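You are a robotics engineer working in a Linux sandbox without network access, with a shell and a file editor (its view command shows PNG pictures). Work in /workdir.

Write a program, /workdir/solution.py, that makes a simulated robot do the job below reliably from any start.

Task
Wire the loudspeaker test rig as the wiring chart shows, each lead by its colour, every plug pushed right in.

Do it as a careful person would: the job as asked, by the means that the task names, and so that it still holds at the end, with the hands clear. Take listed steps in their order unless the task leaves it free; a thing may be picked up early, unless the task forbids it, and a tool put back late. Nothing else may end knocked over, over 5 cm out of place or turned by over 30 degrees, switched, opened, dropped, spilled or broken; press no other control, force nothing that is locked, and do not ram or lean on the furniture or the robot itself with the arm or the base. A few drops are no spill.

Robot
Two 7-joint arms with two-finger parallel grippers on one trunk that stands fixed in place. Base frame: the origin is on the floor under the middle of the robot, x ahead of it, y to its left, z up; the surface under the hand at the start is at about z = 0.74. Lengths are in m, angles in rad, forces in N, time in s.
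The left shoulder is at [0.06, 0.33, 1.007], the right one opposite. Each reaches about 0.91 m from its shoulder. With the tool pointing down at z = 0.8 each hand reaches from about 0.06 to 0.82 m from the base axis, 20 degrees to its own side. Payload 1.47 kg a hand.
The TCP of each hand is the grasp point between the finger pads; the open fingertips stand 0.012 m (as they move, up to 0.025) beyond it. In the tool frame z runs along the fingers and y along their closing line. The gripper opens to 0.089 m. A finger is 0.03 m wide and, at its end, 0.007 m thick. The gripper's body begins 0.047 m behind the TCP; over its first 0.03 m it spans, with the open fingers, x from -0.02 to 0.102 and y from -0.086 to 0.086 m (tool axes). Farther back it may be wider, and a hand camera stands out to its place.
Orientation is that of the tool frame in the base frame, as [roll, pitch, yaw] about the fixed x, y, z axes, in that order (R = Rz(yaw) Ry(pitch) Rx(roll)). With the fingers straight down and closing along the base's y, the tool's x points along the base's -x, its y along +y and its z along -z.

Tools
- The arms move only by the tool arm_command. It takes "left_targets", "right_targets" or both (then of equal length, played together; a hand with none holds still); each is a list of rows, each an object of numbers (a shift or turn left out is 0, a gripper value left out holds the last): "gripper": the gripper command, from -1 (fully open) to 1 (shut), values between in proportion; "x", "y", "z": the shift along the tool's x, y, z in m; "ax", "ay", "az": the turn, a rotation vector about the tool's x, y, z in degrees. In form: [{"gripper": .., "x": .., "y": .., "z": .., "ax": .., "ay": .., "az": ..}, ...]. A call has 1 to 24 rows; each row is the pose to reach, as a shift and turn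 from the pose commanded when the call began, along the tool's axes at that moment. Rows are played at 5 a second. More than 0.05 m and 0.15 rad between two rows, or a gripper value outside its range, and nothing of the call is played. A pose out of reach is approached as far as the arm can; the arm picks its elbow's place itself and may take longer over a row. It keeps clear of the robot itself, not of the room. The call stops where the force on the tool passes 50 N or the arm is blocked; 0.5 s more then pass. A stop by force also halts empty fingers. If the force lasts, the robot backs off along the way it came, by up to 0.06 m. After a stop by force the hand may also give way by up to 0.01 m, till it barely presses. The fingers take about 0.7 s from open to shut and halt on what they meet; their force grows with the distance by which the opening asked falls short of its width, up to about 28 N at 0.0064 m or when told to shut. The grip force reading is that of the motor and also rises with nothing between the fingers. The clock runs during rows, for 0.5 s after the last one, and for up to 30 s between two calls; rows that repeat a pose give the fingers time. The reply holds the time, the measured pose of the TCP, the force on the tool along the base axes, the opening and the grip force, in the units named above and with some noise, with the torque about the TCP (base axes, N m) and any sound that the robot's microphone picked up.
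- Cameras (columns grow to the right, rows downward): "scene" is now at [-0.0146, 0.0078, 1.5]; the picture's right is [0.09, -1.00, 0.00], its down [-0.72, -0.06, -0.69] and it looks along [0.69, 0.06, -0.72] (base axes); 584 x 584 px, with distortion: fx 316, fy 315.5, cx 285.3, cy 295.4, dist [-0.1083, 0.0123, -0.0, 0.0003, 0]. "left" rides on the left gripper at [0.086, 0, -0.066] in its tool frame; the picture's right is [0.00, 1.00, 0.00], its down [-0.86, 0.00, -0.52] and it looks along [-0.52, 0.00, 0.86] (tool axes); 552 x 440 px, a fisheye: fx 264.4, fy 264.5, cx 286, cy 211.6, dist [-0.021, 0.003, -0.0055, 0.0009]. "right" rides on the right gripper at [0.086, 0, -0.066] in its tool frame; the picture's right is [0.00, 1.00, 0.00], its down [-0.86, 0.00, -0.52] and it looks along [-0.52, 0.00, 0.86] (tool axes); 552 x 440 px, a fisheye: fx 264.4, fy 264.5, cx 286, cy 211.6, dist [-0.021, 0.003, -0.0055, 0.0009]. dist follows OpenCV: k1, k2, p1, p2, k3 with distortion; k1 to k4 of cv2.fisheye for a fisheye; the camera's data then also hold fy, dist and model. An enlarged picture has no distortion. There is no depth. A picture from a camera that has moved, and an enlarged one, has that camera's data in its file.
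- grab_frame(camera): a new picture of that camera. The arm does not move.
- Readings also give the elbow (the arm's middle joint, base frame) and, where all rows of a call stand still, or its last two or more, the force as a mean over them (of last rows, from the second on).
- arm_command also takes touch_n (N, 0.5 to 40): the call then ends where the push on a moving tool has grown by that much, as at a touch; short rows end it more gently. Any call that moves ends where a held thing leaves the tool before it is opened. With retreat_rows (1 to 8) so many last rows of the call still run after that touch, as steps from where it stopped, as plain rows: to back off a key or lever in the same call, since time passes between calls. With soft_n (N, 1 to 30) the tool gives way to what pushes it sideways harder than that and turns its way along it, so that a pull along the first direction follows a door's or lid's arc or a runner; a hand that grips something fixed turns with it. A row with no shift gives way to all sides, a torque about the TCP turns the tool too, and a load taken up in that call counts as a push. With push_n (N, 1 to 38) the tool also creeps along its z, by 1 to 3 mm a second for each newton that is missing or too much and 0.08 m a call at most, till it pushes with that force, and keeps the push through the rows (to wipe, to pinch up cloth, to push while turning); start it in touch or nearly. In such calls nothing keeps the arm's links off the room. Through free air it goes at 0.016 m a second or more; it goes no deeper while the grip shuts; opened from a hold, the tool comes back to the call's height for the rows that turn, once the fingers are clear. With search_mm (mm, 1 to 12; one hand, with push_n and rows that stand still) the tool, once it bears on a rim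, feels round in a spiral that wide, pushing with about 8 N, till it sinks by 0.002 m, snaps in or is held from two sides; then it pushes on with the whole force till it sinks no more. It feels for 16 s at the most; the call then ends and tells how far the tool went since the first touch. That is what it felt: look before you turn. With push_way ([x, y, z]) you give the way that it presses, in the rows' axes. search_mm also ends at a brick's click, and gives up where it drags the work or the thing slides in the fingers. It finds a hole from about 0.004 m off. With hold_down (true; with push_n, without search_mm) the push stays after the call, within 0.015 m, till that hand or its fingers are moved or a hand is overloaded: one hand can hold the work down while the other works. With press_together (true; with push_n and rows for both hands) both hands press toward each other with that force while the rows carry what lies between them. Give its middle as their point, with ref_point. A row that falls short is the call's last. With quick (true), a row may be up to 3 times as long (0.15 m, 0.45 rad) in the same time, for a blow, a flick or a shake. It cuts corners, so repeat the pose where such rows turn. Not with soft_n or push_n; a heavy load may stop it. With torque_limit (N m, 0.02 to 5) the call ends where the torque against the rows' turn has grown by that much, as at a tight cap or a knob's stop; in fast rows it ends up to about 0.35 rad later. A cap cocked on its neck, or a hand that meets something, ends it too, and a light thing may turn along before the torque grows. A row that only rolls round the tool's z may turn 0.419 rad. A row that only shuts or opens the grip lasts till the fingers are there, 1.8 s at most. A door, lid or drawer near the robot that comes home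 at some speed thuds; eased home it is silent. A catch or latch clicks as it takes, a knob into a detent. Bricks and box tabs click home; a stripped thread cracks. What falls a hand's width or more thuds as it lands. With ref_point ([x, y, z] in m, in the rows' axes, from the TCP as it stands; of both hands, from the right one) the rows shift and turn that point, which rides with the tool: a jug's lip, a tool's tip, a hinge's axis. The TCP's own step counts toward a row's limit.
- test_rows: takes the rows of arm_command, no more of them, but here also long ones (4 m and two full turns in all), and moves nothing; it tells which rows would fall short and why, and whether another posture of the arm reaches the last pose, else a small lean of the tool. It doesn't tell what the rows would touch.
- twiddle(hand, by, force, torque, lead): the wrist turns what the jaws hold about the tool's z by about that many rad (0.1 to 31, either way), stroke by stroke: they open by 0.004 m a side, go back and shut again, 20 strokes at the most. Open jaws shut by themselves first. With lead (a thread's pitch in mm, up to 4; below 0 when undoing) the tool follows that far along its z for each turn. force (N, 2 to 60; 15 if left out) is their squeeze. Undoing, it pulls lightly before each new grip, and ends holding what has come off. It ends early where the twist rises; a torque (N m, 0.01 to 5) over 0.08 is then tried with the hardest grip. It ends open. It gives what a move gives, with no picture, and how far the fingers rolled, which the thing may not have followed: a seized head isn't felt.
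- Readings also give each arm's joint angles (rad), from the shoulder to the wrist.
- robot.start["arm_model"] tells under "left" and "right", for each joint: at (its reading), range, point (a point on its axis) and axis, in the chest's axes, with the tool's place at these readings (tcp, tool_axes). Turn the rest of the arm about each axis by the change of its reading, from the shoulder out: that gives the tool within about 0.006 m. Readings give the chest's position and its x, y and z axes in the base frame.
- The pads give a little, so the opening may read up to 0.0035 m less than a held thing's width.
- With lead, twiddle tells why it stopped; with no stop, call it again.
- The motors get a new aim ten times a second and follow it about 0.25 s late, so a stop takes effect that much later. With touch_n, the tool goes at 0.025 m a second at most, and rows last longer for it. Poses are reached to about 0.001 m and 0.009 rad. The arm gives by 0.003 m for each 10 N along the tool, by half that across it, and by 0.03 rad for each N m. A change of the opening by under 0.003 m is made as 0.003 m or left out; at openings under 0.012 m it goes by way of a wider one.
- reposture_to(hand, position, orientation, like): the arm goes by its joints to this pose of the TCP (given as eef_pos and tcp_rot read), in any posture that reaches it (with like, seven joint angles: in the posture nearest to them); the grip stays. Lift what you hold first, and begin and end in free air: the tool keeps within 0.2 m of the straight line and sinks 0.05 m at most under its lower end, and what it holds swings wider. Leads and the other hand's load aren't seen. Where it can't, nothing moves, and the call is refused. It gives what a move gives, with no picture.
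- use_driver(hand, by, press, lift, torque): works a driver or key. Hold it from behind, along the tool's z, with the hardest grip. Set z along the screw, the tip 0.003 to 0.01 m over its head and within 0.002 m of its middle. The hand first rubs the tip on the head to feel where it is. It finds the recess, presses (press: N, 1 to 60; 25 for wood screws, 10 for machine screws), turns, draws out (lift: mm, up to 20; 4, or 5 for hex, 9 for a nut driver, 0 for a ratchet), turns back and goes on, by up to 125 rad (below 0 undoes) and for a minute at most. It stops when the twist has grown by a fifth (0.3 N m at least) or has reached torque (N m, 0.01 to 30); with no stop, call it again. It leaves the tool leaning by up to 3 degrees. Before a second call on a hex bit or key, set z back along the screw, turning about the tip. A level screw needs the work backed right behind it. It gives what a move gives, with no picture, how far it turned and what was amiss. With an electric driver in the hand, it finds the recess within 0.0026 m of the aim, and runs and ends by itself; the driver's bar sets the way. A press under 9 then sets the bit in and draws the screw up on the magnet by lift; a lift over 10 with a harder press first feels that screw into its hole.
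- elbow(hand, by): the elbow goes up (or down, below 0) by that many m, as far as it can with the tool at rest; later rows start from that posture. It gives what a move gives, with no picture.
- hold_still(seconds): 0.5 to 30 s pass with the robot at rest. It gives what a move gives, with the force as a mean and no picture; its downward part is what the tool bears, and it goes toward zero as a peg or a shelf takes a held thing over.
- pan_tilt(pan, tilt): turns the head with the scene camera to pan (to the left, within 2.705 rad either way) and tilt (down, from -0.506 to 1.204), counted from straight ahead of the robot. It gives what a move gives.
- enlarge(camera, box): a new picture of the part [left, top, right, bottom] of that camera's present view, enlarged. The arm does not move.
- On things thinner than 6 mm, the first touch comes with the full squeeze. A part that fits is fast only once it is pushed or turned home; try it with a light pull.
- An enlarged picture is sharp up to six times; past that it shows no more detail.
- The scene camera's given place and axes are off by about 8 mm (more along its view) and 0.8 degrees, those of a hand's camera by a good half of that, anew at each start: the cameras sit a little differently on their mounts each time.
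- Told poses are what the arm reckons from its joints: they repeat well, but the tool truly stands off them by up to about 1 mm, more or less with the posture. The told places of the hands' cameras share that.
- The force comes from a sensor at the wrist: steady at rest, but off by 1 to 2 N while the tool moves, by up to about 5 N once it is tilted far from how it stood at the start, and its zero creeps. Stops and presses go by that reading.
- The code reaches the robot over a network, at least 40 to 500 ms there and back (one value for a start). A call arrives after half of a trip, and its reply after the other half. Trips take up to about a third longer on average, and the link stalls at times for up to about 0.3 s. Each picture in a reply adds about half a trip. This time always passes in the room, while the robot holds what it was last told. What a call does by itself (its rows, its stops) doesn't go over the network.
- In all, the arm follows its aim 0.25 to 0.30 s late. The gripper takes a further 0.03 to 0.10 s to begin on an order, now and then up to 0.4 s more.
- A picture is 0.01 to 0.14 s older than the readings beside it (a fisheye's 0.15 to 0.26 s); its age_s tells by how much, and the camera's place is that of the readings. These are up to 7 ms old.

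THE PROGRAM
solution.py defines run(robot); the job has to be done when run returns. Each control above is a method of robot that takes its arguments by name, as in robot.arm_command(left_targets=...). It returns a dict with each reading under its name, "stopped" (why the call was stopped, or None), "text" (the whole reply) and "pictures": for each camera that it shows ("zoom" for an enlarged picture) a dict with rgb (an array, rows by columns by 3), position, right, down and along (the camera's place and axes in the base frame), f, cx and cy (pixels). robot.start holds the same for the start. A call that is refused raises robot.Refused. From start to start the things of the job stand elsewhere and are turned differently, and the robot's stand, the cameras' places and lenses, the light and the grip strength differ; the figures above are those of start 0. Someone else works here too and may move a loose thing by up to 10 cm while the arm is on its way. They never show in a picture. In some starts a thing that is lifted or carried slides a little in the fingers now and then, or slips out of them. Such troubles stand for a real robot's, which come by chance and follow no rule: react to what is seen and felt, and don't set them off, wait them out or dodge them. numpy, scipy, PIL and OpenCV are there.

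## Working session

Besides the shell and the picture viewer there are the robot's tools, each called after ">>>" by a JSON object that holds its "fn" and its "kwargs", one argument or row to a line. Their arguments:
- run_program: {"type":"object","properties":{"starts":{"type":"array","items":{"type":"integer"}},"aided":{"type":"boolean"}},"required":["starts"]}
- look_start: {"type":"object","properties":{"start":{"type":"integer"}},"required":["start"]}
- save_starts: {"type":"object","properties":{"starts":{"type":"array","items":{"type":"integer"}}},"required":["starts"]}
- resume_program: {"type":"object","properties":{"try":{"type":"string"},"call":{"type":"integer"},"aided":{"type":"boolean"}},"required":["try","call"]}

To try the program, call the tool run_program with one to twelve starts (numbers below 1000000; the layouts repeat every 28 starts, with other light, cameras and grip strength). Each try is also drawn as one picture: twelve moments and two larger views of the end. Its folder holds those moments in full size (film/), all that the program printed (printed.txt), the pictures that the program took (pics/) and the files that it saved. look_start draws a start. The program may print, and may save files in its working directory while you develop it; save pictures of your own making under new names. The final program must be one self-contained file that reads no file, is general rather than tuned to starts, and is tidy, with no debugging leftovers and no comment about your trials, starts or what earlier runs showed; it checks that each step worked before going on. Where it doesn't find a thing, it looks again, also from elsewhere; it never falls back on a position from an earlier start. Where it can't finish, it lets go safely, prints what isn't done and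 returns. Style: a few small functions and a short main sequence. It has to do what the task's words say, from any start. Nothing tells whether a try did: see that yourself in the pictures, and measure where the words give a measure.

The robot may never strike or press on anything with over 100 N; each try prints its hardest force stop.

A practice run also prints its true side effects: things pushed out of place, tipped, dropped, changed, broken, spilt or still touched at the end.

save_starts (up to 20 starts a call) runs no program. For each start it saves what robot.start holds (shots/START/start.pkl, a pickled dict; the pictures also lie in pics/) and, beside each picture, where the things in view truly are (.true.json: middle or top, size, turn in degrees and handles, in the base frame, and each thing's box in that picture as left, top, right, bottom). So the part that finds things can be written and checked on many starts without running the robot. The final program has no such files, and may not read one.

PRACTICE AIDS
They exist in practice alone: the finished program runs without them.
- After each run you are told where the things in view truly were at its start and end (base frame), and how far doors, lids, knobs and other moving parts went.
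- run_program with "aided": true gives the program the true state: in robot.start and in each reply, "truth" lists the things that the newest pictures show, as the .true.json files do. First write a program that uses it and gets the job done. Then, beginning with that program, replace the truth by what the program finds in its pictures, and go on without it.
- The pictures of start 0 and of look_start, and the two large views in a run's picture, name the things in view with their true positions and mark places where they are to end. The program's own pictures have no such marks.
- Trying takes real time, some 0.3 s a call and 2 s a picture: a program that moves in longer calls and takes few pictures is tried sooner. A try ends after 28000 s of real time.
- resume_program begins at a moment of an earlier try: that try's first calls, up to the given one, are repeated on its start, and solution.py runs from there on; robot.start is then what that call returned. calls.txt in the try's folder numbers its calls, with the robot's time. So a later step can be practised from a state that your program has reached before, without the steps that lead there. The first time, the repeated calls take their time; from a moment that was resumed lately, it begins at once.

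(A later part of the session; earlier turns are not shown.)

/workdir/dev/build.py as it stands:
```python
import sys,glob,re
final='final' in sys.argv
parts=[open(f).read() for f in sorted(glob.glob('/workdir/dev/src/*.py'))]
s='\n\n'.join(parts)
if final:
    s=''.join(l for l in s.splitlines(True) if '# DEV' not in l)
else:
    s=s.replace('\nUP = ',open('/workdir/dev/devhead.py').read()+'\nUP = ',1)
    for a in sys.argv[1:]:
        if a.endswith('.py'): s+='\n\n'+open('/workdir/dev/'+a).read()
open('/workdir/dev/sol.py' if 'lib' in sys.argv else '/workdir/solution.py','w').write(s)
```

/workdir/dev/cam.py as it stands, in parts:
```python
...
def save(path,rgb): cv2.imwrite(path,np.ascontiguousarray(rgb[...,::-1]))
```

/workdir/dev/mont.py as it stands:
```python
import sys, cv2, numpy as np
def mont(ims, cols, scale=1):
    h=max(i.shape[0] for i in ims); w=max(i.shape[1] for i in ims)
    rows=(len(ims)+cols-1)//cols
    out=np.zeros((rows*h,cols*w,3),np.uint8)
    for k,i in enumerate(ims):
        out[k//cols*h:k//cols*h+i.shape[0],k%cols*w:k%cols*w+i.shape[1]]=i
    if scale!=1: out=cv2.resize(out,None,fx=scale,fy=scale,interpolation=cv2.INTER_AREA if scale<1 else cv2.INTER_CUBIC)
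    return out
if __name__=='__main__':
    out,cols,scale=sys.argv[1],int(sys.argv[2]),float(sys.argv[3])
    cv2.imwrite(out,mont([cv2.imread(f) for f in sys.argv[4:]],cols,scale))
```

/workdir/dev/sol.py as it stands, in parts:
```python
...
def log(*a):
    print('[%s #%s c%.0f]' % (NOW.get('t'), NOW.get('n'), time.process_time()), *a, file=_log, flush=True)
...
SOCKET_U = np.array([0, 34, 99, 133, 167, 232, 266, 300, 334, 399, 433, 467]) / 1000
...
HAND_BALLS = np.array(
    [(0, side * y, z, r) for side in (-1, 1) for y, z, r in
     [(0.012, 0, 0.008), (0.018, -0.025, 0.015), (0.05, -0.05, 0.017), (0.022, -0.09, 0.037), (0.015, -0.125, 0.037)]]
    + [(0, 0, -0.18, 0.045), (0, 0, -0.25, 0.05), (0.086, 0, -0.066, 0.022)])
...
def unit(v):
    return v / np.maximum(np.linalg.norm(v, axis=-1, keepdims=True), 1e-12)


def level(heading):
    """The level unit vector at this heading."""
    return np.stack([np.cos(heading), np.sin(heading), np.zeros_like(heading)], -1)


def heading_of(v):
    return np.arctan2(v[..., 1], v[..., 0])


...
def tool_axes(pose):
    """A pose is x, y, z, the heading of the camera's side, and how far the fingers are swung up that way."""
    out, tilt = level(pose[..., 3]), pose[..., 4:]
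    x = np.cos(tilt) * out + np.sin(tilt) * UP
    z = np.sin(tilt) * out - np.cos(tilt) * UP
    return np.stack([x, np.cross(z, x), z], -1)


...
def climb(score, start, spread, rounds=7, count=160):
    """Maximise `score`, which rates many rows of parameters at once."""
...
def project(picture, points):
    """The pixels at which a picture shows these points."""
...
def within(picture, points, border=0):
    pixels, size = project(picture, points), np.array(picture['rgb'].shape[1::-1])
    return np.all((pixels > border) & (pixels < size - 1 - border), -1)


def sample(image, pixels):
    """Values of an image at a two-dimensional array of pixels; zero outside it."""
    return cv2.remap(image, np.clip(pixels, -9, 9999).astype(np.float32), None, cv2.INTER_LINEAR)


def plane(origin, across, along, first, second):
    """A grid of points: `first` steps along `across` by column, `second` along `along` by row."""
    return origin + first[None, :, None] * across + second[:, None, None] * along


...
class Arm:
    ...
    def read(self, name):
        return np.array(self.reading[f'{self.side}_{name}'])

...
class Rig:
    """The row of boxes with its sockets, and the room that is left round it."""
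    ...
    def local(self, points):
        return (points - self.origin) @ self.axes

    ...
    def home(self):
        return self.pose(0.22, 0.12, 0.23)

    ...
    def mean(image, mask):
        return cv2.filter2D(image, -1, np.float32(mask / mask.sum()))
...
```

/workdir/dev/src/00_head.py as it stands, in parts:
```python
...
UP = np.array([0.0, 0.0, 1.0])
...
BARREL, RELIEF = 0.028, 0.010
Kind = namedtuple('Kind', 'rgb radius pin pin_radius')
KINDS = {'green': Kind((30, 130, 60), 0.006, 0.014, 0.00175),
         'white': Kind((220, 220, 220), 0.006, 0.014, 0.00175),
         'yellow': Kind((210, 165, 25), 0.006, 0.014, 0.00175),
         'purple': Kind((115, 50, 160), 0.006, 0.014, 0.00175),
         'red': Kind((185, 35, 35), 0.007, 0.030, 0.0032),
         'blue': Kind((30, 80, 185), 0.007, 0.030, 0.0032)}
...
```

>>> {"fn": "run_program", "kwargs": {
  "starts": [0,1,8,15,20,12],
  "aided": true
}}

```text
start 0: the program ran to its end; ended at 74 s after 35 calls; force stops 0; side effects: none; picture: runs/010_start0/film.png
truly, at the start (base frame, m): green lead middle [0.629, -0.167, 0.743]; green plug middle [0.494, -0.029, 0.746], turned -138.0 degrees; green plug middle [0.765, -0.304, 0.746], turned 47.0 degrees; white lead middle [0.643, -0.131, 0.743]; white plug middle [0.509, 0.008, 0.746], turned -139.0 degrees; white plug middle [0.778, -0.27, 0.746], turned 46.0 degrees; red lead middle [0.666, -0.108, 0.743]; red plug middle [0.524, 0.035, 0.747], turned -138.0 degrees; red plug middle [0.808, -0.25, 0.747], turned 47.0 degrees; yellow lead middle [0.67, -0.07, 0.743]; yellow plug middle [0.534, 0.067, 0.746], turned 57.0 degrees; yellow plug middle [0.807, -0.206, 0.746], turned 50.0 degrees; blue lead middle [0.758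, -0.092, 0.743]; blue plug middle [0.609, 0.043, 0.747], turned -135.0 degrees; blue plug middle [0.908, -0.226, 0.747], turned 50.0 degrees; purple lead middle [0.687, 0.034, 0.743]
truly, at the end (base frame, m): green lead middle [0.629, -0.167, 0.743]; green plug middle [0.494, -0.029, 0.746], turned -138.0 degrees; green plug middle [0.765, -0.304, 0.746], turned 47.0 degrees; white lead middle [0.643, -0.131, 0.743]; white plug middle [0.509, 0.008, 0.746], turned -139.0 degrees; white plug middle [0.778, -0.27, 0.746], turned 46.0 degrees; red lead middle [0.666, -0.108, 0.743]; red plug middle [0.524, 0.035, 0.747], turned -138.0 degrees; red plug middle [0.808, -0.25, 0.747], turned 47.0 degrees; yellow lead middle [0.67, -0.07, 0.743]; yellow plug middle [0.534, 0.067, 0.746], turned 57.0 degrees; yellow plug middle [0.807, -0.206, 0.746], turned 50.0 degrees; blue lead middle [0.758, -0.092, 0.743]; blue plug middle [0.609, 0.043, 0.747], turned -135.0 degrees; blue plug middle [0.908, -0.226, 0.747], turned 50.0 degrees; purple lead middle [0.687, 0.034, 0.743]

start 1: the program ran to its end; ended at 83 s after 44 calls; force stops 0; side effects: none; picture: runs/010_start1/film.png
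truly, at the start (base frame, m): green lead middle [0.476, 0.083, 0.743]; green plug middle [0.284, 0.085, 0.746], turned -93.0 degrees; green plug middle [0.67, 0.083, 0.746], turned 92.0 degrees; white lead middle [0.551, 0.112, 0.743]; white plug middle [0.358, 0.115, 0.746], turned -94.0 degrees; white plug middle [0.744, 0.11, 0.746], turned 91.0 degrees; red lead middle [0.547, 0.145, 0.743]; red plug middle [0.346, 0.145, 0.747], turned -93.0 degrees; red plug middle [0.748, 0.146, 0.747], turned 92.0 degrees; yellow lead middle [0.523, 0.175, 0.743]; yellow plug middle [0.33, 0.175, 0.746], turned 102.0 degrees; yellow plug middle [0.716, 0.175, 0.746], turned 96.0 degrees; blue lead middle [0.554, 0.213, 0.743]; blue plug middle [0.353, 0.217, 0.747], turned -94.0 degrees; blue plug middle [0.755, 0.21, 0.747], turned 92.0 degrees; purple lead middle [0.456, 0.231, 0.743]
truly, at the end (base frame, m): green lead middle [0.476, 0.083, 0.743]; green plug middle [0.284, 0.085, 0.746], turned -93.0 degrees; green plug middle [0.67, 0.083, 0.746], turned 92.0 degrees; white lead middle [0.551, 0.112, 0.743]; white plug middle [0.358, 0.115, 0.746], turned -94.0 degrees; white plug middle [0.744, 0.11, 0.746], turned 91.0 degrees; red lead middle [0.547, 0.145, 0.743]; red plug middle [0.346, 0.145, 0.747], turned -93.0 degrees; red plug middle [0.748, 0.146, 0.747], turned 92.0 degrees; yellow lead middle [0.523, 0.175, 0.743]; yellow plug middle [0.33, 0.175, 0.746], turned 102.0 degrees; yellow plug middle [0.716, 0.175, 0.746], turned 96.0 degrees; blue lead middle [0.554, 0.213, 0.743]; blue plug middle [0.353, 0.217, 0.747], turned -94.0 degrees; blue plug middle [0.755, 0.21, 0.747], turned 92.0 degrees; purple lead middle [0.456, 0.231, 0.743]

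start 8: the program ran to its end; ended at 89 s after 45 calls; force stops 0; side effects: none; picture: runs/010_start8/film.png
truly, at the start (base frame, m): green lead middle [0.473, 0.072, 0.743]; green plug middle [0.28, 0.062, 0.746], turned -90.0 degrees; green plug middle [0.665, 0.083, 0.746], turned 95.0 degrees; white lead middle [0.523, 0.114, 0.743]; white plug middle [0.33, 0.114, 0.746], turned 90.0 degrees; white plug middle [0.716, 0.115, 0.746], turned -91.0 degrees; red lead middle [0.538, 0.148, 0.743]; red plug middle [0.337, 0.15, 0.747], turned -92.0 degrees; red plug middle [0.739, 0.146, 0.747], turned 91.0 degrees; yellow lead middle [0.461, 0.186, 0.744]; yellow plug middle [0.268, 0.192, 0.746], turned 89.0 degrees; yellow plug middle [0.653, 0.173, 0.746], turned -94.0 degrees; blue lead middle [0.553, 0.185, 0.743]; blue plug middle [0.367, 0.12, 0.751], turned -114.0 degrees; blue plug middle [0.751, 0.19, 0.747], turned 89.0 degrees; purple lead middle [0.455, 0.224, 0.743]
truly, at the end (base frame, m): green lead middle [0.473, 0.072, 0.743]; green plug middle [0.28, 0.062, 0.746], turned -90.0 degrees; green plug middle [0.665, 0.083, 0.746], turned 95.0 degrees; white lead middle [0.523, 0.114, 0.743]; white plug middle [0.33, 0.114, 0.746], turned 90.0 degrees; white plug middle [0.716, 0.115, 0.746], turned -91.0 degrees; red lead middle [0.538, 0.148, 0.743]; red plug middle [0.337, 0.15, 0.747], turned -92.0 degrees; red plug middle [0.739, 0.146, 0.747], turned 91.0 degrees; yellow lead middle [0.461, 0.186, 0.744]; yellow plug middle [0.268, 0.192, 0.746], turned 89.0 degrees; yellow plug middle [0.653, 0.173, 0.746], turned -94.0 degrees; blue lead middle [0.553, 0.185, 0.743]; blue plug middle [0.367, 0.12, 0.751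], turned -114.0 degrees; blue plug middle [0.751, 0.19, 0.747], turned 89.0 degrees; purple lead middle [0.455, 0.224, 0.743]

start 15: the program ran to its end; ended at 87 s after 45 calls; force stops 0; side effects: none; picture: runs/010_start15/film.png
truly, at the start (base frame, m): green lead middle [0.595, 0.253, 0.743]; green plug middle [0.402, 0.243, 0.746], turned -85.0 degrees; white lead middle [0.506, 0.232, 0.743]; white plug middle [0.315, 0.217, 0.746], turned 97.0 degrees; white plug middle [0.691, 0.277, 0.746], turned -58.0 degrees; red lead middle [0.56, 0.286, 0.743]; red plug middle [0.359, 0.279, 0.747], turned -93.0 degrees; red plug middle [0.761, 0.293, 0.747], turned 95.0 degrees; yellow lead middle [0.523, 0.325, 0.743]; yellow plug middle [0.33, 0.325, 0.746], turned 102.0 degrees; yellow plug middle [0.716, 0.325, 0.746], turned 95.0 degrees; blue lead middle [0.547, 0.355, 0.743]; blue plug middle [0.346, 0.355, 0.747], turned -94.0 degrees; blue plug middle [0.748, 0.355, 0.747], turned 93.0 degrees; purple lead middle [0.523, 0.385, 0.743]; purple plug middle [0.33, 0.385, 0.746], turned 102.0 degrees
truly, at the end (base frame, m): green lead middle [0.595, 0.253, 0.743]; green plug middle [0.402, 0.243, 0.746], turned -85.0 degrees; green plug middle [0.787, 0.261, 0.746], turned 95.0 degrees; white lead middle [0.506, 0.232, 0.743]; white plug middle [0.315, 0.217, 0.746], turned 97.0 degrees; white plug middle [0.691, 0.277, 0.746], turned -58.0 degrees; red lead middle [0.56, 0.286, 0.743]; red plug middle [0.359, 0.279, 0.747], turned -93.0 degrees; red plug middle [0.761, 0.293, 0.747], turned 95.0 degrees; yellow lead middle [0.523, 0.325, 0.743]; yellow plug middle [0.33, 0.325, 0.746], turned 102.0 degrees; yellow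 plug middle [0.716, 0.325, 0.746], turned 95.0 degrees; blue lead middle [0.547, 0.355, 0.743]; blue plug middle [0.346, 0.355, 0.747], turned -94.0 degrees; blue plug middle [0.748, 0.355, 0.747], turned 93.0 degrees; purple lead middle [0.523, 0.385, 0.743]

start 20: the program ran to its end; ended at 88 s after 46 calls; force stops 0; side effects: none; picture: runs/010_start20/film.png
truly, at the start (base frame, m): green lead middle [0.605, 0.222, 0.743]; green plug middle [0.416, 0.187, 0.748], turned -78.0 degrees; green plug middle [0.796, 0.252, 0.746], turned 98.0 degrees; white lead middle [0.513, 0.248, 0.743]; white plug middle [0.321, 0.242, 0.746], turned -91.0 degrees; white plug middle [0.707, 0.254, 0.746], turned 94.0 degrees; red lead middle [0.547, 0.292, 0.743]; red plug middle [0.346, 0.293, 0.747], turned -93.0 degrees; red plug middle [0.748, 0.291, 0.747], turned 92.0 degrees; yellow lead middle [0.523, 0.325, 0.743]; yellow plug middle [0.33, 0.325, 0.746], turned 102.0 degrees; yellow plug middle [0.716, 0.325, 0.746], turned 95.0 degrees; blue lead middle [0.547, 0.355, 0.743]; blue plug middle [0.346, 0.355, 0.747], turned -94.0 degrees; blue plug middle [0.748, 0.355, 0.747], turned 93.0 degrees; purple lead middle [0.536, 0.39, 0.743]
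truly, at the end (base frame, m): green lead middle [0.605, 0.222, 0.743]; green plug middle [0.416, 0.187, 0.748], turned -78.0 degrees; green plug middle [0.796, 0.252, 0.746], turned 98.0 degrees; white lead middle [0.513, 0.248, 0.743]; white plug middle [0.321, 0.242, 0.746], turned -91.0 degrees; white plug middle [0.707, 0.254, 0.746], turned 94.0 degrees; red lead middle [0.547, 0.292, 0.743]; red plug middle [0.346, 0.293, 0.747], turned -93.0 degrees; red plug middle [0.748, 0.291, 0.747], turned 92.0 degrees; yellow lead middle [0.523, 0.325, 0.743]; yellow plug middle [0.33, 0.325, 0.746], turned 102.0 degrees; yellow plug middle [0.716, 0.325, 0.746], turned 95.0 degrees; blue lead middle [0.547, 0.355, 0.743]; blue plug middle [0.346, 0.355, 0.747], turned -94.0 degrees; blue plug middle [0.748, 0.355, 0.747], turned 93.0 degrees; purple lead middle [0.536, 0.39, 0.743]

start 12: the program ran to its end; ended at 81 s after 46 calls; force stops 0; side effects: none; picture: runs/010_start12/film.png
truly, at the start (base frame, m): green lead middle [0.607, 0.082, 0.743]; green plug middle [0.414, 0.081, 0.746], turned -92.0 degrees; green plug middle [0.8, 0.084, 0.746], turned 92.0 degrees; white lead middle [0.524, 0.097, 0.743]; white plug middle [0.331, 0.088, 0.746], turned -90.0 degrees; white plug middle [0.717, 0.107, 0.746], turned 95.0 degrees; red lead middle [0.6, 0.14, 0.743]; red plug middle [0.399, 0.132, 0.747], turned -91.0 degrees; red plug middle [0.801, 0.149, 0.747], turned 95.0 degrees; yellow lead middle [0.523, 0.175, 0.743]; yellow plug middle [0.33, 0.175, 0.746], turned 102.0 degrees; yellow plug middle [0.716, 0.175, 0.746], turned 96.0 degrees; blue lead middle [0.481, 0.215, 0.743]; blue plug middle [0.28, 0.223, 0.747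], turned -95.0 degrees; blue plug middle [0.682, 0.208, 0.747], turned 90.0 degrees; purple lead middle [0.637, 0.251, 0.743]
truly, at the end (base frame, m): green lead middle [0.607, 0.082, 0.743]; green plug middle [0.414, 0.081, 0.746], turned -92.0 degrees; green plug middle [0.8, 0.084, 0.746], turned 92.0 degrees; white lead middle [0.524, 0.097, 0.743]; white plug middle [0.331, 0.088, 0.746], turned -90.0 degrees; white plug middle [0.717, 0.107, 0.746], turned 95.0 degrees; red lead middle [0.6, 0.14, 0.743]; red plug middle [0.399, 0.132, 0.747], turned -91.0 degrees; red plug middle [0.801, 0.149, 0.747], turned 95.0 degrees; yellow lead middle [0.523, 0.175, 0.743]; yellow plug middle [0.33, 0.175, 0.746], turned 102.0 degrees; yellow plug middle [0.716, 0.175, 0.746], turned 96.0 degrees; blue lead middle [0.481, 0.215, 0.743]; blue plug middle [0.28, 0.223, 0.747], turned -95.0 degrees; blue plug middle [0.682, 0.208, 0.747], turned 90.0 degrees; purple lead middle [0.637, 0.251, 0.743]
```

```bash
cd /workdir; for r in runs/010_*; do echo $r; grep -E "row|!" $r/log.txt; grep adjust $r/log.txt | tail -2; done; python3 - <<'EOF'
import sys; sys.path.insert(0,'dev')
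open('dev/dd.py','w').write('''import pickle,glob,cv2,numpy as np
def fat(v):
    if isinstance(v,dict): return {k:(cv2.imdecode(x,1) if k=='rgb' and x.ndim<3 else fat(x)) for k,x in v.items()}
    if isinstance(v,list): return [fat(x) for x in v]
    return v
def files(pat): return sorted(glob.glob('/workdir/runs/'+pat))
def load(f): return fat(pickle.load(open(f,'rb')))
''')
from dd import *
from sol import *
L=[]
for f in files('010*/d*calib.pkl'):
    d=load(f); rig=Rig(d['origin'],d['heading']); L.append((rig.local(d['sockets'])-SOCKET_U[:,None]*[1,0,0])*1000); print(d['origin'],d['heading'])
print(np.mean(L,0).T.round(2)); print(np.std(L,0).T.round(2))
EOF
grep -E "move|swing|plan" runs/010_start15/log.txt | cut -c1-170 | head -30
```

```text
runs/010_start0
[17.2 #7 c6] row 0.8615812339457175 [ 0.008  0.012 -0.01   0.002]
[60.4 #27 c15]    ! arm_command {'right hand out of reach, approached as far as the arm can': 'row 4 (row 4: the arm is stretched; short by 0.0 m and 0.105 rad)'}
[47.7 #19 c13] adjust [5, 6, 6, 4, 4, 4, 4] [ 2.8 -7.   5.9  0.2 -6.2  2.4] [ 0.3626 -0.0567  0.7855 -0.7866] [0.0543 0.139  0.2607]
[53.3 #20 c15] adjust [5, 6, 6, 4, 4, 4, 4] [ 2.7 -7.   5.9  0.2 -6.2  2.4] [ 0.3626 -0.0567  0.7855 -0.7865] [0.0552 0.1393 0.2593]
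runs/010_start1
[13.2 #6 c6] row 0.8456857241763439 [ 0.006  0.006  0.004 -0.012]
[43.2 #18 c14] adjust [5, 6, 6, 4, 3, 3, 4] [ 0.1 -0.4  4.   1.4  1.5  0.2] [ 0.2961 -0.0321  0.7865 -0.0015] [0.057  0.1748 0.4802]
[48.4 #19 c15] adjust [5, 6, 6, 4, 3, 3, 4] [ 0.1 -0.4  4.   1.3  1.6  0.2] [ 0.2961 -0.0321  0.7865 -0.0015] [0.0565 0.1739 0.4842]
runs/010_start12
[15.9 #7 c6] row 0.841409840912338 [-0.004  0.    -0.008 -0.008]
[45.6 #20 c13] adjust [5, 6, 5, 4, 3, 3, 4] [-3.3  5.   4.1  7.3 -1.6 -4.5] [ 0.2959 -0.033   0.7866 -0.0003] [0.0799 0.1933 0.31  ]
[50.5 #21 c15] adjust [5, 6, 5, 4, 3, 3, 4] [-3.3  5.   4.1  7.3 -1.6 -4.5] [ 0.2959 -0.033   0.7866 -0.0003] [0.0802 0.195  0.3207]
runs/010_start15
[16.6 #7 c6] row 0.8425299947532908 [0.    0.    0.004 0.004]
[47.0 #19 c14] adjust [5, 6, 5, 4, 4, 3, 4] [-0.  -2.3 -0.7 -0.5  0.3  1.2] [ 0.294   0.1168  0.7867 -0.0011] [0.0746 0.2264 0.5115]
[52.4 #20 c15] adjust [5, 6, 5, 4, 4, 3, 4] [-0.  -2.3 -0.7 -0.5  0.3  1.2] [ 0.294   0.1168  0.7867 -0.0011] [0.072  0.2208 0.5036]
runs/010_start20
[16.3 #7 c6] row 0.7837457114361173 [ 0.     0.006 -0.002  0.018]
[46.1 #19 c14] adjust [5, 6, 5, 4, 4, 3, 5] [ 0.8 -2.4  0.9  2.   2.8 11.5] [ 0.2954  0.1166  0.7869 -0.0007] [0.0667 0.1254 0.1651]
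[51.4 #20 c15] adjust [5, 6, 5, 4, 4, 3, 5] [ 0.8 -2.4  0.9  2.   2.9 11.5] [ 0.2954  0.1166  0.7869 -0.0006] [0.0669 0.1237 0.1631]
runs/010_start8
[14.7 #7 c6] row 0.8488117835436374 [-0.002 -0.006 -0.002 -0.032]
[46.5 #19 c14] adjust [5, 6, 5, 4, 3, 3, 4] [-0.9  0.5 -1.7  0.3 -0.4  0.5] [ 0.2963 -0.034   0.7863  0.0009] [0.0265 0.0894 0.133 ]
[52.0 #20 c15] adjust [5, 6, 5, 4, 3, 3, 4] [-0.9  0.5 -1.7  0.3 -0.4  0.5] [ 0.2963 -0.034   0.7863  0.0009] [0.0281 0.0892 0.1336]
[ 0.3626 -0.0567  0.7855] -0.7865206030973516
[ 0.2961 -0.0321  0.7865] -0.001527415749866684
[ 0.2959 -0.033   0.7866] -0.0002831238501597442
[0.294  0.1168 0.7867] -0.001079251913763969
[0.2954 0.1166 0.7869] -0.0006241827104617405
[ 0.2963 -0.034   0.7863] 0.0009241488451929016
[[ 0.08  0.07  0.07  0.04  0.06 -0.05 -0.07 -0.1  -0.09 -0.01  0.02 -0.03]
 [-0.05 -0.03  0.    0.02  0.03  0.05  0.01  0.04  0.03 -0.02 -0.03 -0.05]
 [-0.05 -0.08  0.02  0.01  0.03 -0.01 -0.03  0.11  0.08  0.01 -0.08 -0.02]]
[[0.09 0.06 0.05 0.05 0.06 0.06 0.07 0.08 0.06 0.04 0.06 0.1 ]
 [0.04 0.02 0.03 0.02 0.04 0.02 0.04 0.03 0.02 0.01 0.02 0.03]
 [0.06 0.09 0.06 0.05 0.07 0.   0.08 0.06 0.04 0.04 0.07 0.08]]
[None #0 c5]   plan 0.1 0 of 7 None [0.  0.  0.  0.  0.  0.  0.  0.  0.  0.  0.  0.  0.  0.  0.  0.  0.  0.  0.  0.  0.  0.  0.  0.  0.1 0. ]
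[6.0 #1 c5]    move right 3 off [-0.3  0.1 -0.4] q [ 0.53  0.18  0.19  1.5  -0.04  1.46 -2.42] elbow [ 0.14 -0.27  1.29]
[10.1 #2 c5]    move right 17 off [ 1.2725 -0.4359 -0.2   ] q [-0.03 -0.35 -0.45  1.89 -0.15  1.57 -2.29] elbow [ 0.   -0.35  1.3 ]
[11.3 #3 c5]    move left 2 off [0.  0.2 0. ] q [-0.68 -0.44  0.17  2.15  0.07  1.43  2.6 ] elbow [0.   0.27 1.29]
[11.3 #3 c5]   plan 0.64 0 of 1 [ 1.4282 -0.1148 -1.1718  1.9464 -0.1118  1.2419 -1.2758] [0.  0.  0.  0.  0.  0.  0.  0.  0.  0.  0.  0.  0.  0.  0.  0.  0.  0.  0.  0. 
[16.6 #4 c5]    swing left off [ 0.4  0.1 -0.3] q [ 1.35 -0.1  -1.1   1.95 -0.09  1.24 -1.29] dq [-0.08  0.02  0.07  0.    0.02 -0.   -0.01] elbow [0.1  0.34 1.3 ]
[16.6 #7 c7]   plan 0.1 0 of 45 None [0.  0.  0.  0.  0.  0.  0.  0.  0.  0.  0.  0.  0.  0.  0.  0.  0.  0.  0.  0.  0.  0.  0.  0.  0.1 0. ]
[22.1 #8 c7]    move left 11 off [-1.2116 -0.1574  0.9497] q [ 1.6  -0.23 -1.02  2.44 -0.26  0.84 -2.  ] elbow [0.11 0.37 1.3 ]
[26.5 #10 c8]    move left 11 off [ 1.2564  0.668  -1.251 ] q [ 1.32 -0.09 -1.08  1.95 -0.08  1.24 -1.31] elbow [0.1  0.34 1.3 ]
[26.5 #10 c8]   plan 0.34 0 of 45 [ 0.8098 -0.0546 -0.5928  1.9499 -0.0323  1.2373 -1.3424] [0.  0.  0.  0.  0.  0.  0.  0.  0.  0.  0.  0.  0.  0.  0.  0.  0.  0.  0.  0
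[28.2 #11 c8]    swing left off [0.1564 0.068  0.649 ] q [ 0.83 -0.05 -0.61  1.95 -0.04  1.24 -1.34] dq [ 0.02  0.   -0.02 -0.   -0.    0.01  0.01] elbow [0.1  0.33 1.3 ]
[31.2 #12 c8]    move left 11 off [-0.0462 -0.4294 -0.551 ] q [ 0.62  0.36 -0.78  2.39  1.41  1.52 -2.7 ] elbow [0.2  0.28 1.27]
[35.9 #14 c10]    move left 11 off [-0.025   0.2136  0.4273] q [ 0.8  -0.06 -0.58  1.95 -0.03  1.24 -1.34] elbow [0.1  0.33 1.3 ]
[35.9 #14 c10]   plan 0.1 0 of 45 None [0.  0.  0.  0.  0.  0.  0.  0.  0.  0.  0.  0.  0.  0.  0.  0.  0.  0.  0.  0.  0.  0.  0.  0.  0.1 0. ]
[39.0 #15 c10]    move left 11 off [-0.207   0.2239 -0.2727] q [ 0.25  0.71 -0.43  1.75  1.45  1.55 -2.45] elbow [0.29 0.29 1.2 ]
[44.0 #17 c12]    move left 11 off [ 0.3934 -0.4592  0.4661] q [ 0.8  -0.05 -0.58  1.95 -0.03  1.24 -1.34] elbow [0.1  0.33 1.3 ]
[44.0 #17 c12]   plan 0.1 0 of 45 None [0.  0.  0.  0.  0.  0.  0.  0.  0.  0.  0.  0.  0.  0.  0.  0.  0.  0.  0.  0.  0.  0.  0.  0.  0.1 0. ]
[47.0 #18 c12]    move left 11 off [-0.7375  0.0214 -0.6339] q [ 0.78  0.72 -0.61  1.4   0.43  1.15 -0.26] elbow [0.24 0.19 1.2 ]
[52.4 #20 c14]    move left 11 off [0.4015 0.1481 0.2831] q [ 0.84 -0.06 -0.63  1.95 -0.03  1.24 -1.34] elbow [0.1  0.33 1.3 ]
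[54.9 #21 c15]    move left 2 off [-0.301  -0.5555  0.1786] q [ 0.84 -0.06 -0.62  1.96 -0.04  1.23 -1.33] elbow [0.1  0.33 1.3 ]
[58.4 #27 c15]    move left 6 off [0.499  0.2445 0.2786] q [ 0.75 -0.07 -0.8   2.04  0.58  1.24 -1.84] elbow [0.1  0.35 1.3 ]
[60.7 #29 c15]    move left 6 off [-0.001  -0.3555  0.0786] q [ 0.81 -0.06 -0.59  1.96 -0.03  1.23 -1.34] elbow [0.1  0.33 1.3 ]
[60.7 #29 c15]   plan 0.11 0 of 1 None [0.  0.  0.  0.  0.  0.  0.  0.  0.  0.  0.  0.  0.  0.  0.  0.  0.  0.  0.  0.  0.  0.  0.  0.  0.1 0. ]
[64.1 #30 c15]    move left 13 off [-1.3982  0.3395  0.7786] q [ 0.5  -0.48 -0.48  2.69 -0.23  1.1   0.14] elbow [-0.01  0.4   1.29]
[65.7 #32 c15]    move left 3 off [ 0.4666  0.1394 -0.3214] q [ 0.61 -0.3  -0.41  2.74 -0.12  0.87  0.24] elbow [0.04 0.37 1.3 ]
[69.6 #34 c15]    move left 13 off [ 0.499  -0.1555 -0.3214] q [ 0.81 -0.05 -0.59  1.95 -0.03  1.24 -1.35] elbow [0.1  0.33 1.3 ]
[69.6 #34 c15]   plan 0.33 0 of 1 None [0.  0.  0.  0.  0.  0.  0.  0.  0.  0.  0.  0.  0.  0.  0.  0.  0.  0.  0.  0.  0.  0.  0.  0.2 0.1 0. ]
[72.6 #35 c15]    move left 11 off [-0.298   0.6388 -0.6214] q [ 0.4   0.56 -0.45  1.67  0.21  0.79 -2.88] elbow [0.25 0.28 1.23]
[74.3 #37 c15]    move left 3 off [-0.2332 -0.4613  0.2786] q [ 0.49  0.65 -0.44  1.67  0.26  0.71 -2.8 ] elbow [0.26 0.25 1.21]
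[77.6 #39 c15]    move left 11 off [-0.301  -0.7555  0.0786] q [ 0.89 -0.06 -0.66  1.95 -0.04  1.24 -1.33] elbow [0.1  0.33 1.3 ]
```

```bash
cd /workdir/dev && cat > t3.py <<'EOF'
from dd import *
from sol import *
import cam
from mont import mont
ims=[]
for n in (0,8,20):
    d=load(files(f'010_start{n}/d*home.pkl')[0]); ims+= [p['rgb'] for p in d['pictures'][3:]]+[d['pictures'][0]['rgb']]
    ims+=[load(files(f'010_start{n}/d*chart.pkl')[0])['pictures'][0]['rgb']]
    ims+=[load(files(f'010_start{n}/d*close.pkl')[0])['pictures'][1]['rgb']]
cam.save('../view/a.png',mont(ims,4,0.75))
ims=[]
for f in files('010_start8/d*body.pkl')+files('010_start20/d*body.pkl'):
    d=load(f); p=d['pictures'][0]; im=p['rgb'].copy(); M=tool_axes(d['pose'])
    for b in HAND_BALLS:
        c=d['pose'][:3]+M@b[:3]; u=project(p,c); r=b[3]*p['f']/((c-p['position'])@p['along'])
        cv2.circle(im,tuple(int(x) for x in u),int(r),(255,0,0),1)
    ims.append(im)
cam.save('../view/b.png',mont(ims,4,0.8))
EOF
python3 t3.py
```

```text
(no output)
```

View /workdir/view/a.png

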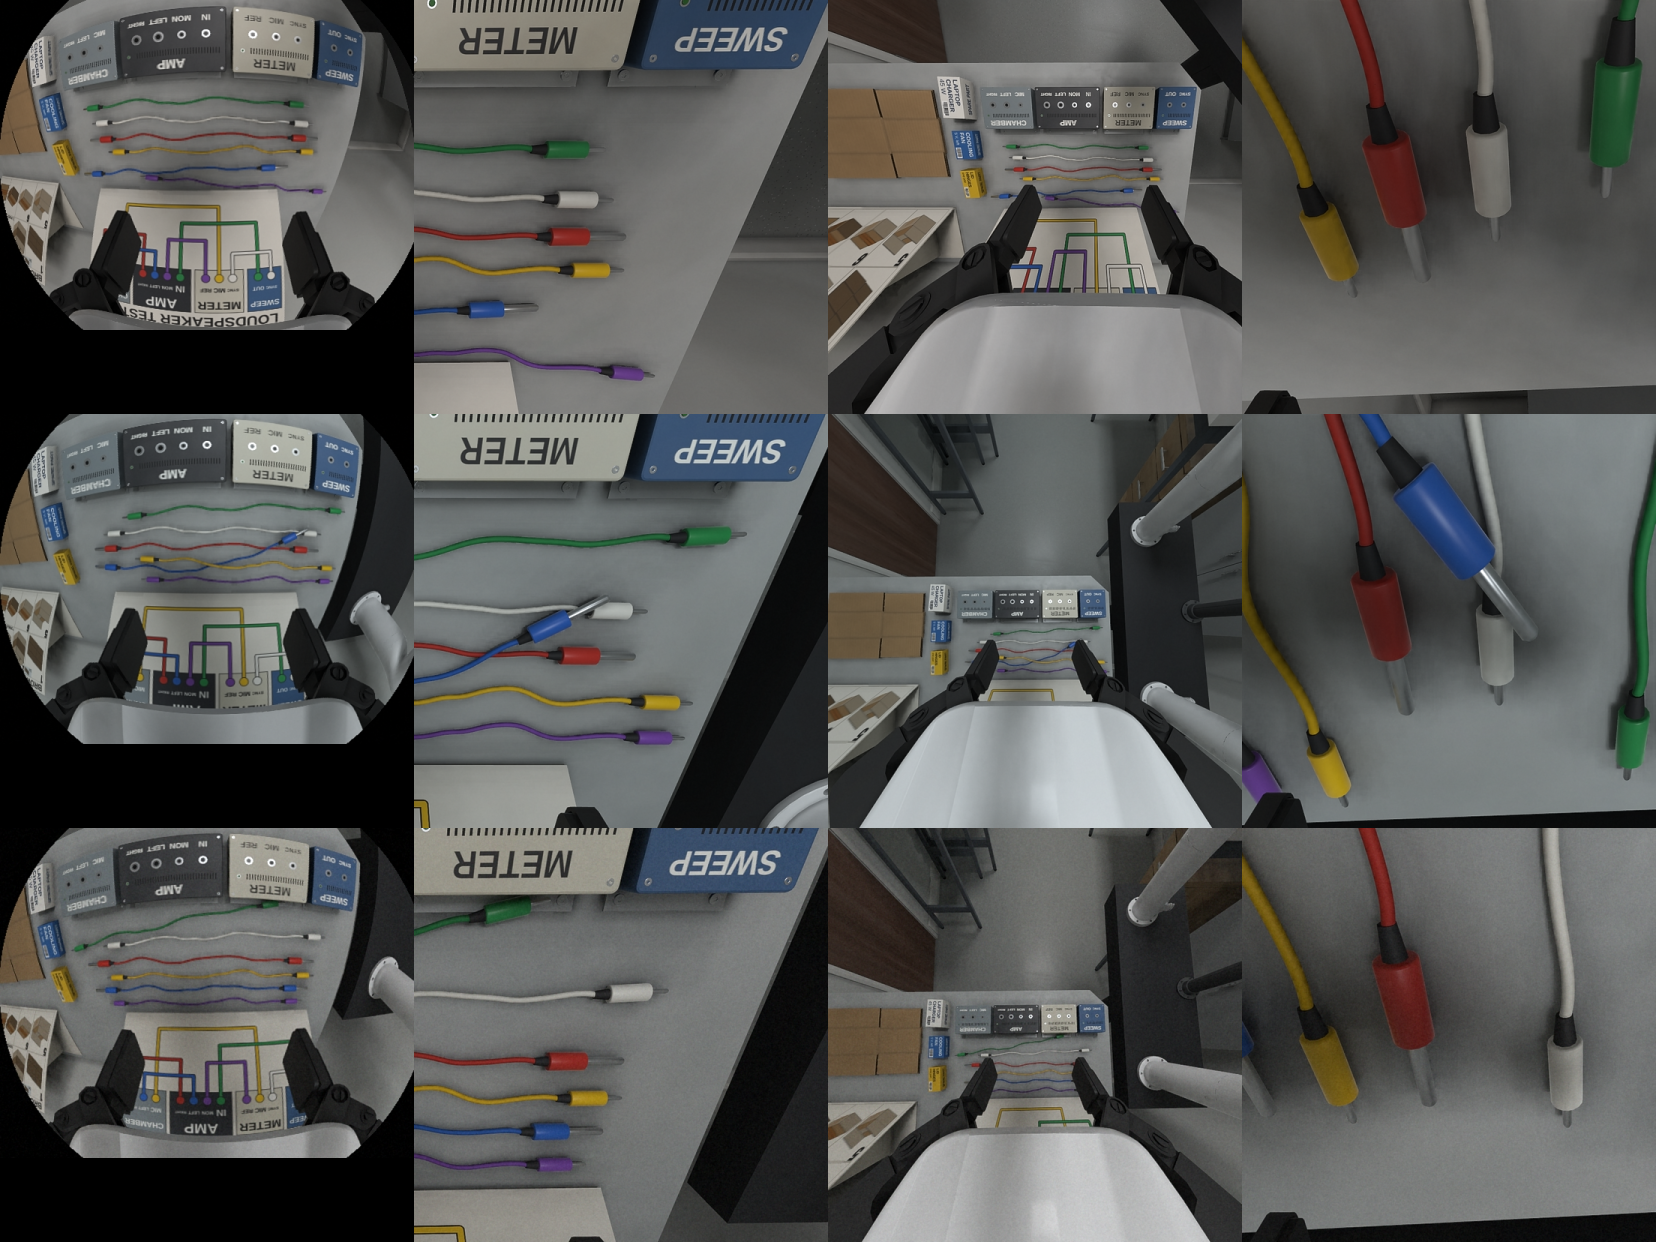

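View /workdir/view/b.png

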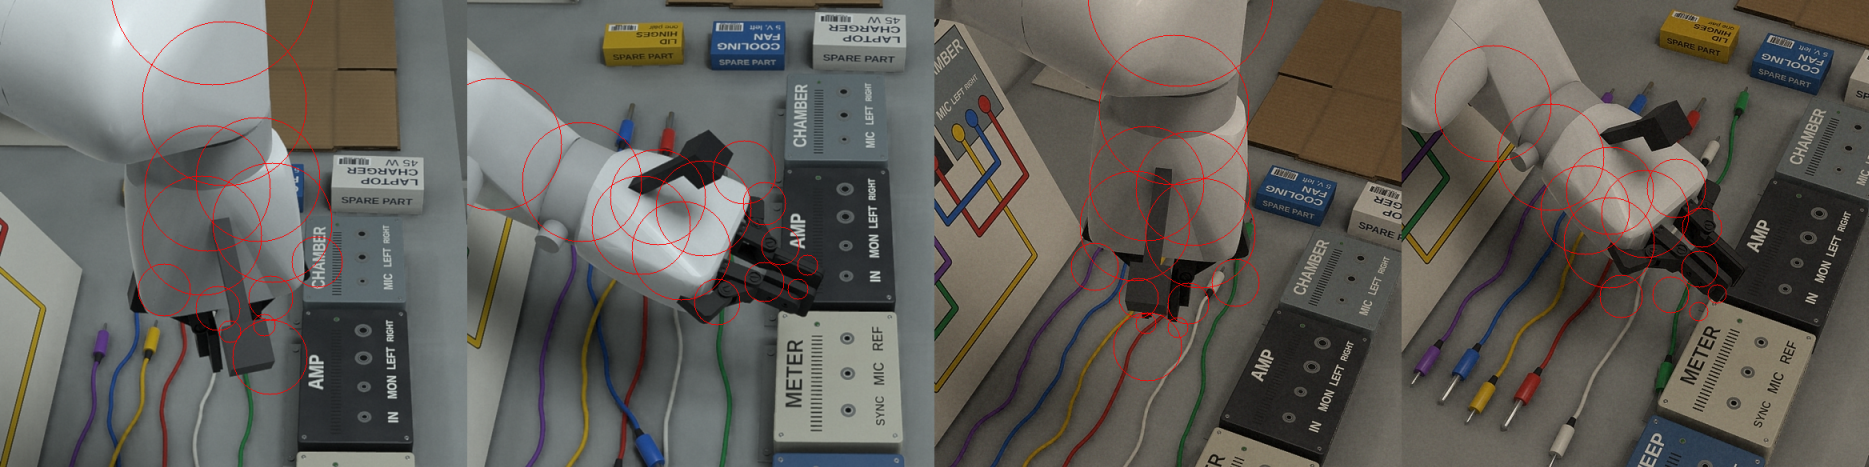

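```bash
cd /workdir && cat > dev/src/50_plugs.py <<'EOF'
# ---------------------------------------------------------------- seeing plugs

def chroma(rgb):
    """Colours without their brightness."""
    return (rgb + 6) / (rgb + 6).sum(-1, keepdims=True) - 1 / 3


def features(picture, colour):
    """For each pixel: how much it has this plug colour, and the logarithms of its red, green and blue."""
    rgb = cv2.GaussianBlur(picture['rgb'].astype(np.float32), (0, 0), 1.0) / np.float32(picture['cast'])
    found, wanted = chroma(rgb), chroma(np.float32(KINDS[colour].rgb))
    if colour == 'white':
        tint = 3 * np.log(rgb.min(2) + 8) - 8 * np.linalg.norm(found, axis=2)
    else:
        along = found @ unit(wanted)
        aside = np.linalg.norm(found - along[..., None] * unit(wanted), axis=2)
        tint = np.clip(1.8 * (along - 1.3 * aside) / np.linalg.norm(wanted), 0, 1)
    return np.dstack([tint, np.log(rgb + 8)]).astype(np.float32)


def spot_plugs(pictures, colour, middle, axes, size):
    """How much a plug seems to lie at each of many places and headings round `middle`: scores, places, headings."""
    u, v = (np.arange(-n // 2 - 26, n // 2 + 26) / 1000 for n in np.rint(np.array(size) * 1000))
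    grid, headings, total = plane(middle, *axes.T[:2], u, v), np.arange(0, 2 * np.pi, np.pi / 16), []
    for picture in pictures:
        view = cv2.GaussianBlur(sample(features(picture, colour), project(picture, grid)), (0, 0), 1.2)
        view[~within(picture, grid, 3)] = np.nan
        tint, light, scores = view[..., 0], view[..., 1:].max(2), []
        for c, s in zip(np.cos(headings), np.sin(headings)):
            def at(image, *places):
                steps = [(round(26 + a * s + b * c), round(26 + a * c - b * s)) for a, b in places]
                return np.array([image[i:i + len(v) - 52:2, j:j + len(u) - 52:2] for i, j in steps])
            barrel = at(tint, *product((-8, 0, 8), (-3, 3)))
            round_it = at(tint, (-6, 12), (6, 12), (-6, -12), (6, -12), (22, 5), (22, -5), (-21, 0))
            fill = np.clip((barrel.mean(0) + barrel.min(0)) / 2 - round_it, -0.5, 1).mean(0).clip(0)
            dark = at(light, (-21, 10), (-21, -10), (0, 0)).mean(0) - at(light, (-19, 0), (-22, 0)).mean(0)
            scores.append(fill * np.clip(0.2 + dark / 0.7, 0, 1))
        total.append(scores)
    total = np.array(total)
    total = np.nansum(total, 0) / np.isfinite(total).sum(0).clip(1)
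    return total, grid[26:-26:2, 26:-26:2], headings + heading_of(axes[:, 0])


def peaks(scores, places, headings, least):
    """The separate best places of such a map, as scores and plugs."""
    best, found = scores.max(0), []
    while best.max() > least and len(found) < 6:
        where = np.unravel_index(best.argmax(), best.shape)
        axis = level(headings[scores[:, where[0], where[1]].argmax()])
        found.append((best.max(), Plug(places[where] + axis * BARREL / 2, axis)))
        best[np.linalg.norm(places - places[where], axis=2) < 0.025] = 0
    return found


def outline(kind, fronts, axes, eye):
    """Points on the outlines of plugs as seen from `eye`, their outward normals, and which part each is of."""
    sight = unit(fronts - axes * BARREL / 2 - eye)
    away = np.sum(axes * sight, 1, keepdims=True)
    side, ahead = unit(np.cross(axes, sight)), unit(axes - away * sight)
    bulge, marks = np.sign(away) * unit(away * axes - sight), []

    def edge(part, radius, *distances):
        for distance, sign in product(distances, (-1, 1)):
            marks.append((fronts + distance * axes + sign * radius * side, sign * side, part))

    def rim(part, radius, distance, bend, facing, *shares):
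        for share in np.r_[shares, np.negative(shares)]:
            rest = np.sqrt(1 - share ** 2)
            marks.append((fronts + distance * axes + radius * (share * side + bend * rest * bulge),
                          unit(bend * facing * share * np.abs(away) * side + facing * rest * ahead), part))
    edge('barrel', kind.radius, *np.linspace(-BARREL + 0.002, -0.002, 6))
    rim('front', kind.radius - 0.0003, -0.0001, 1, 1, 0.15, 0.45, 0.75)
    rim('barrel', kind.radius - 0.0003, 0.0001 - BARREL, -1, -1, 0.78, 0.88)
    rim('neck', np.where(away > 0, 0.00375, -kind.radius), -BARREL, 1, -1, 0.15, 0.45)
    edge('relief', 0.0033, -BARREL - 0.0045)
    edge('relief', 0.0030, -BARREL - 0.0075)
    edge('pin', kind.pin_radius, *(kind.pin * np.array([0.55, 0.8])))
    rim('pin', kind.pin_radius, kind.pin - 0.0005, 1, 1, 0.3)
    points, normals, parts = zip(*marks)
    return np.stack(points, 1), np.stack(normals, 1), np.array(parts)


def outline_score(views, kind, fronts, axes, blur):
    """How well the pictures show an edge of the right sort at each point of these plugs' outlines."""
    scores = []
    for picture, image in views:
        points, normals, parts = outline(kind, fronts, axes, picture['position'])
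        inside, outside = (sample(image, project(picture, points + sign * blur * normals)) for sign in (-1, 1))
        step = inside - outside
        tint, light, any_edge = step[..., 0], step[..., 1:].mean(2), np.linalg.norm(step[..., 1:], axis=2)
        score = np.select([parts == 'relief', parts == 'pin'], [np.tanh(-light / 0.5), np.tanh(any_edge / 0.5)],
                          0.7 * np.tanh(1.2 * tint) + 0.3 * np.tanh(any_edge / 0.8))
        scores.append(score * within(picture, points))
    return np.mean(scores, 0)


def fit_plug(pictures, colour, guess):
    """The plug that best fits the outlines in the pictures, and its score."""
    views = [(picture, features(picture, colour)) for picture in pictures]

    def plugs(x):
        axes = level(x[:, 3]) * np.cos(x[:, 4:]) - UP * np.sin(x[:, 4:])
        return x[:, :3] + axes * BARREL / 2, axes
    x = np.r_[guess.front - guess.axis * BARREL / 2, heading_of(guess.axis), np.arcsin(-guess.axis[2])]
    for blur, spread in (0.0025, 1.0), (0.0012, 0.4), (0.0005, 0.15):
        x, score = climb(lambda x: outline_score(views, KINDS[colour], *plugs(x), blur).mean(1),
                         x, spread * np.array([0.003, 0.003, 0.004, 0.15, 0.25]))
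    front, axis = plugs(x[None])
    return score, Plug(front[0], axis[0])
EOF
python3 - <<'EOF'
h=open('dev/src/00_head.py').read()
h=h.replace("KINDS = {","Plug = namedtuple('Plug', 'front axis')  # the middle of the barrel's front, and the way the pin points\nKINDS = {")
open('dev/src/00_head.py','w').write(h)
EOF
python3 dev/build.py lib; cat > dev/t4.py <<'EOF'
from dd import *
from sol import *
import cam,time
from mont import mont
def truth(things,col):
    T=[t for t in things if t['name'].startswith(col)]
    if not T: return []
    ends=np.array([t for t in T if 'lead' in t['name']][0]['corners']); out=[]
    for t in T:
        if 'plug' in t['name']:
            c=np.array(t['centre']); e=ends[np.argmin(np.linalg.norm(ends-c,axis=1))]; a=unit(c-e); L=t['size'][2]
            out.append(Plug(c+a*(0.038-L/2),a))
    return out
def cast_of(p,rig):
    g=plane(rig.at([0,0.1,-0.046]),*rig.axes.T[:2],np.arange(0,.4,.005),np.arange(0,.15,.005))
    c=np.median(sample(p['rgb'],project(p,g)).reshape(-1,3),0); return c/c.mean()
def draw(p,col,pl,im):
    pts,nr,parts=outline(KINDS[col],pl.front[None],pl.axis[None],p['position'])
    for u in project(p,pts[0]): cv2.circle(im,tuple(np.rint(u*16).astype(int).tolist()),14,(255,0,255),-1,shift=4)
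if __name__=='__main__':
  ims=[]
  for n in (0,1,8,12,15,20):
    d=load(files(f'010_start{n}/d*home.pkl')[0]); rig=Rig(d['origin'],d['heading']); cast=cast_of(d['pictures'][3],rig)
    P=[dict(p,cast=cast) for p in d['pictures'][:3]]
    print('start',n)
    for col in KINDS:
        t=time.time(); F=peaks(*spot_plugs(P,col,rig.at([0.235,0.17,-0.039]),rig.axes,(0.62,0.26)),0.15); T=truth(d['things'],col)
        print(' ',col.ljust(6),' '.join('%.2f(%s)'%(s,'%.0f'%(min(np.linalg.norm(p.front-q.front) for q in T)*1000) if T else '?') for s,p in F),end=' |')
        for f in files(f'010_start{n}/d*close.pkl'):
            C=[dict(p,cast=cast) for p in load(f)['pictures']]
            for s,pl in F[:2]:
                if C and all(within(p,pl.front,40) and within(p,pl.front-0.038*pl.axis,20) for p in C):
                    sc,q=fit_plug(C,col,pl); tr=min(T,key=lambda t:np.linalg.norm(t.front-q.front)) if T else q
                    print(' %.2f'%sc,((q.front-tr.front)*1000).round(1),'z%.1f'%(q.front[2]*1000-740),'dip%.0f'%np.degrees(-q.axis[2]),end='')
                    im=C[1]['rgb'].copy(); draw(C[1],col,q,im); u=project(C[1],q.front-0.012*q.axis); ims.append(cv2.getRectSubPix(im,(160,260),tuple(u)))
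        print()
  cam.save('../view/a.png',mont(ims,10))
EOF
cd dev; time python3 t4.py
```

```text
start 0
  green  0.98(1) 0.91(2) 0.20(66) 0.20(70) |
  white  1.00(2) 1.00(3) 0.97(169) 0.79(194) 0.71(91) 0.66(53) | 0.74 [-0.4 -1.4 -1.4] z4.6 dip1
  yellow 1.00(3) 0.99(2) 0.30(66) 0.23(65) |
  purple 0.96(?) 0.23(?) 0.23(?) 0.18(?) |
  red    1.00(2) 1.00(2) 0.20(68) 0.19(66) | 0.62 [-0.8 -1.5 -1.5] z5.5 dip-0
  blue   0.95(3) 0.95(3) 0.32(197) 0.27(66) 0.24(68) 0.23(203) |
start 1
  green  0.97(2) 0.92(2) 0.20(67) 0.20(67) | 0.68 [-0.8  0.9  0.8] z6.8 dip1
  white  1.00(178) 1.00(2) 1.00(2) 0.80(120) 0.75(53) 0.73(56) | 0.76 [-1.   0.5  1.4] z7.4 dip0
  yellow 1.00(4) 0.99(3) 0.29(67) 0.22(64) | 0.60 [-0.3  0.8  1.1] z7.1 dip-1
  purple 0.98(?) 0.98(?) 0.24(?) 0.20(?) 0.17(?) 0.16(?) |
  red    1.00(3) 0.99(4) 0.20(67) 0.19(67) | 0.65 [ 0.1 -0.1 -0.3] z6.7 dip1
  blue   0.96(2) 0.95(5) 0.36(69) 0.31(191) 0.22(226) 0.21(163) |
start 8
  green  0.95(5) 0.94(3) 0.20(67) 0.18(68) | 0.70 [ 0.9 -1.  -1. ] z5.0 dip1
  white  1.00(2) 0.97(152) 0.85(165) 0.80(111) 0.75(6) 0.75(112) | 0.81 [ 0.4 -1.  -0.8] z5.2 dip1
  yellow 0.99(3) 0.98(3) 0.33(69) 0.24(66) 0.17(112) 0.16(191) |
  purple 0.99(?) 0.98(?) 0.22(?) 0.20(?) |
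  red    0.99(4) 0.99(3) 0.22(68) 0.19(70) | 0.68 [ 0.1 -0.2 -0.6] z6.4 dip2 0.59 [ 0.4 -0.3 -1. ] z6.0 dip-0
  blue   0.96(2) 0.95(4) 0.30(99) 0.26(67) 0.23(64) 0.21(126) |
start 12
  green  0.97(2) 0.96(2) 0.21(69) 0.20(67) |
  white  0.98(4) 0.97(2) 0.95(149) 0.85(117) 0.79(109) 0.74(141) | 0.77 [ 1.1 -0.9  0.5] z6.5 dip1 0.62 [ 2.6 -0.6 -1.9] z4.1 dip-3
  yellow 0.99(3) 0.99(3) 0.30(67) 0.22(71) | 0.48 [ 1.6  1.  -3.1] z2.9 dip-3
  purple 0.95(?) 0.24(?) 0.19(?) 0.18(?) 0.18(?) 0.17(?) |
  red    0.99(4) 0.99(2) 0.21(66) 0.19(68) |
  blue   0.98(3) 0.98(3) 0.31(201) 0.27(67) 0.23(168) 0.23(184) |
start 15
  green  0.96(5) 0.95(2) 0.18(63) 0.17(68) |
  white  1.00(151) 0.97(2) 0.89(6) 0.78(119) 0.76(82) 0.72(72) | 0.83 [-2.1 -1.4  2.2] z8.2 dip4
  yellow 1.00(2) 0.99(3) 0.26(65) 0.22(67) | 0.69 [-1.5 -0.2  0.8] z6.8 dip-0 0.62 [-2.4 -1.5  2.4] z8.4 dip0
  purple 0.99(?) 0.97(?) 0.25(?) 0.21(?) |
  red    1.00(2) 0.99(6) 0.21(64) 0.20(68) 0.19(120) 0.17(70) | 0.71 [-1.1 -0.1  0.4] z7.4 dip1
  blue   0.97(2) 0.96(5) 0.34(67) 0.29(178) 0.21(71) 0.18(212) |
start 20
  green  0.92(6) 0.90(4) 0.21(71) 0.21(66) |
  white  1.00(144) 1.00(3) 1.00(4) 0.75(101) 0.75(143) 0.74(127) | 0.77 [-0.8 -1.5 -0.2] z5.8 dip1
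  yellow 0.99(2) 0.99(3) 0.31(67) 0.24(65) |
  purple 0.98(?) 0.97(?) 0.26(?) 0.21(?) |
  red    1.00(3) 1.00(4) 0.21(65) 0.19(66) | 0.71 [-0.2 -1.1 -0.6] z6.4 dip1
  blue   0.97(3) 0.97(4) 0.30(178) 0.26(67) 0.22(69) 0.15(212) |
real	0m20.150s
user	0m18.605s
sys	0m1.154s
```

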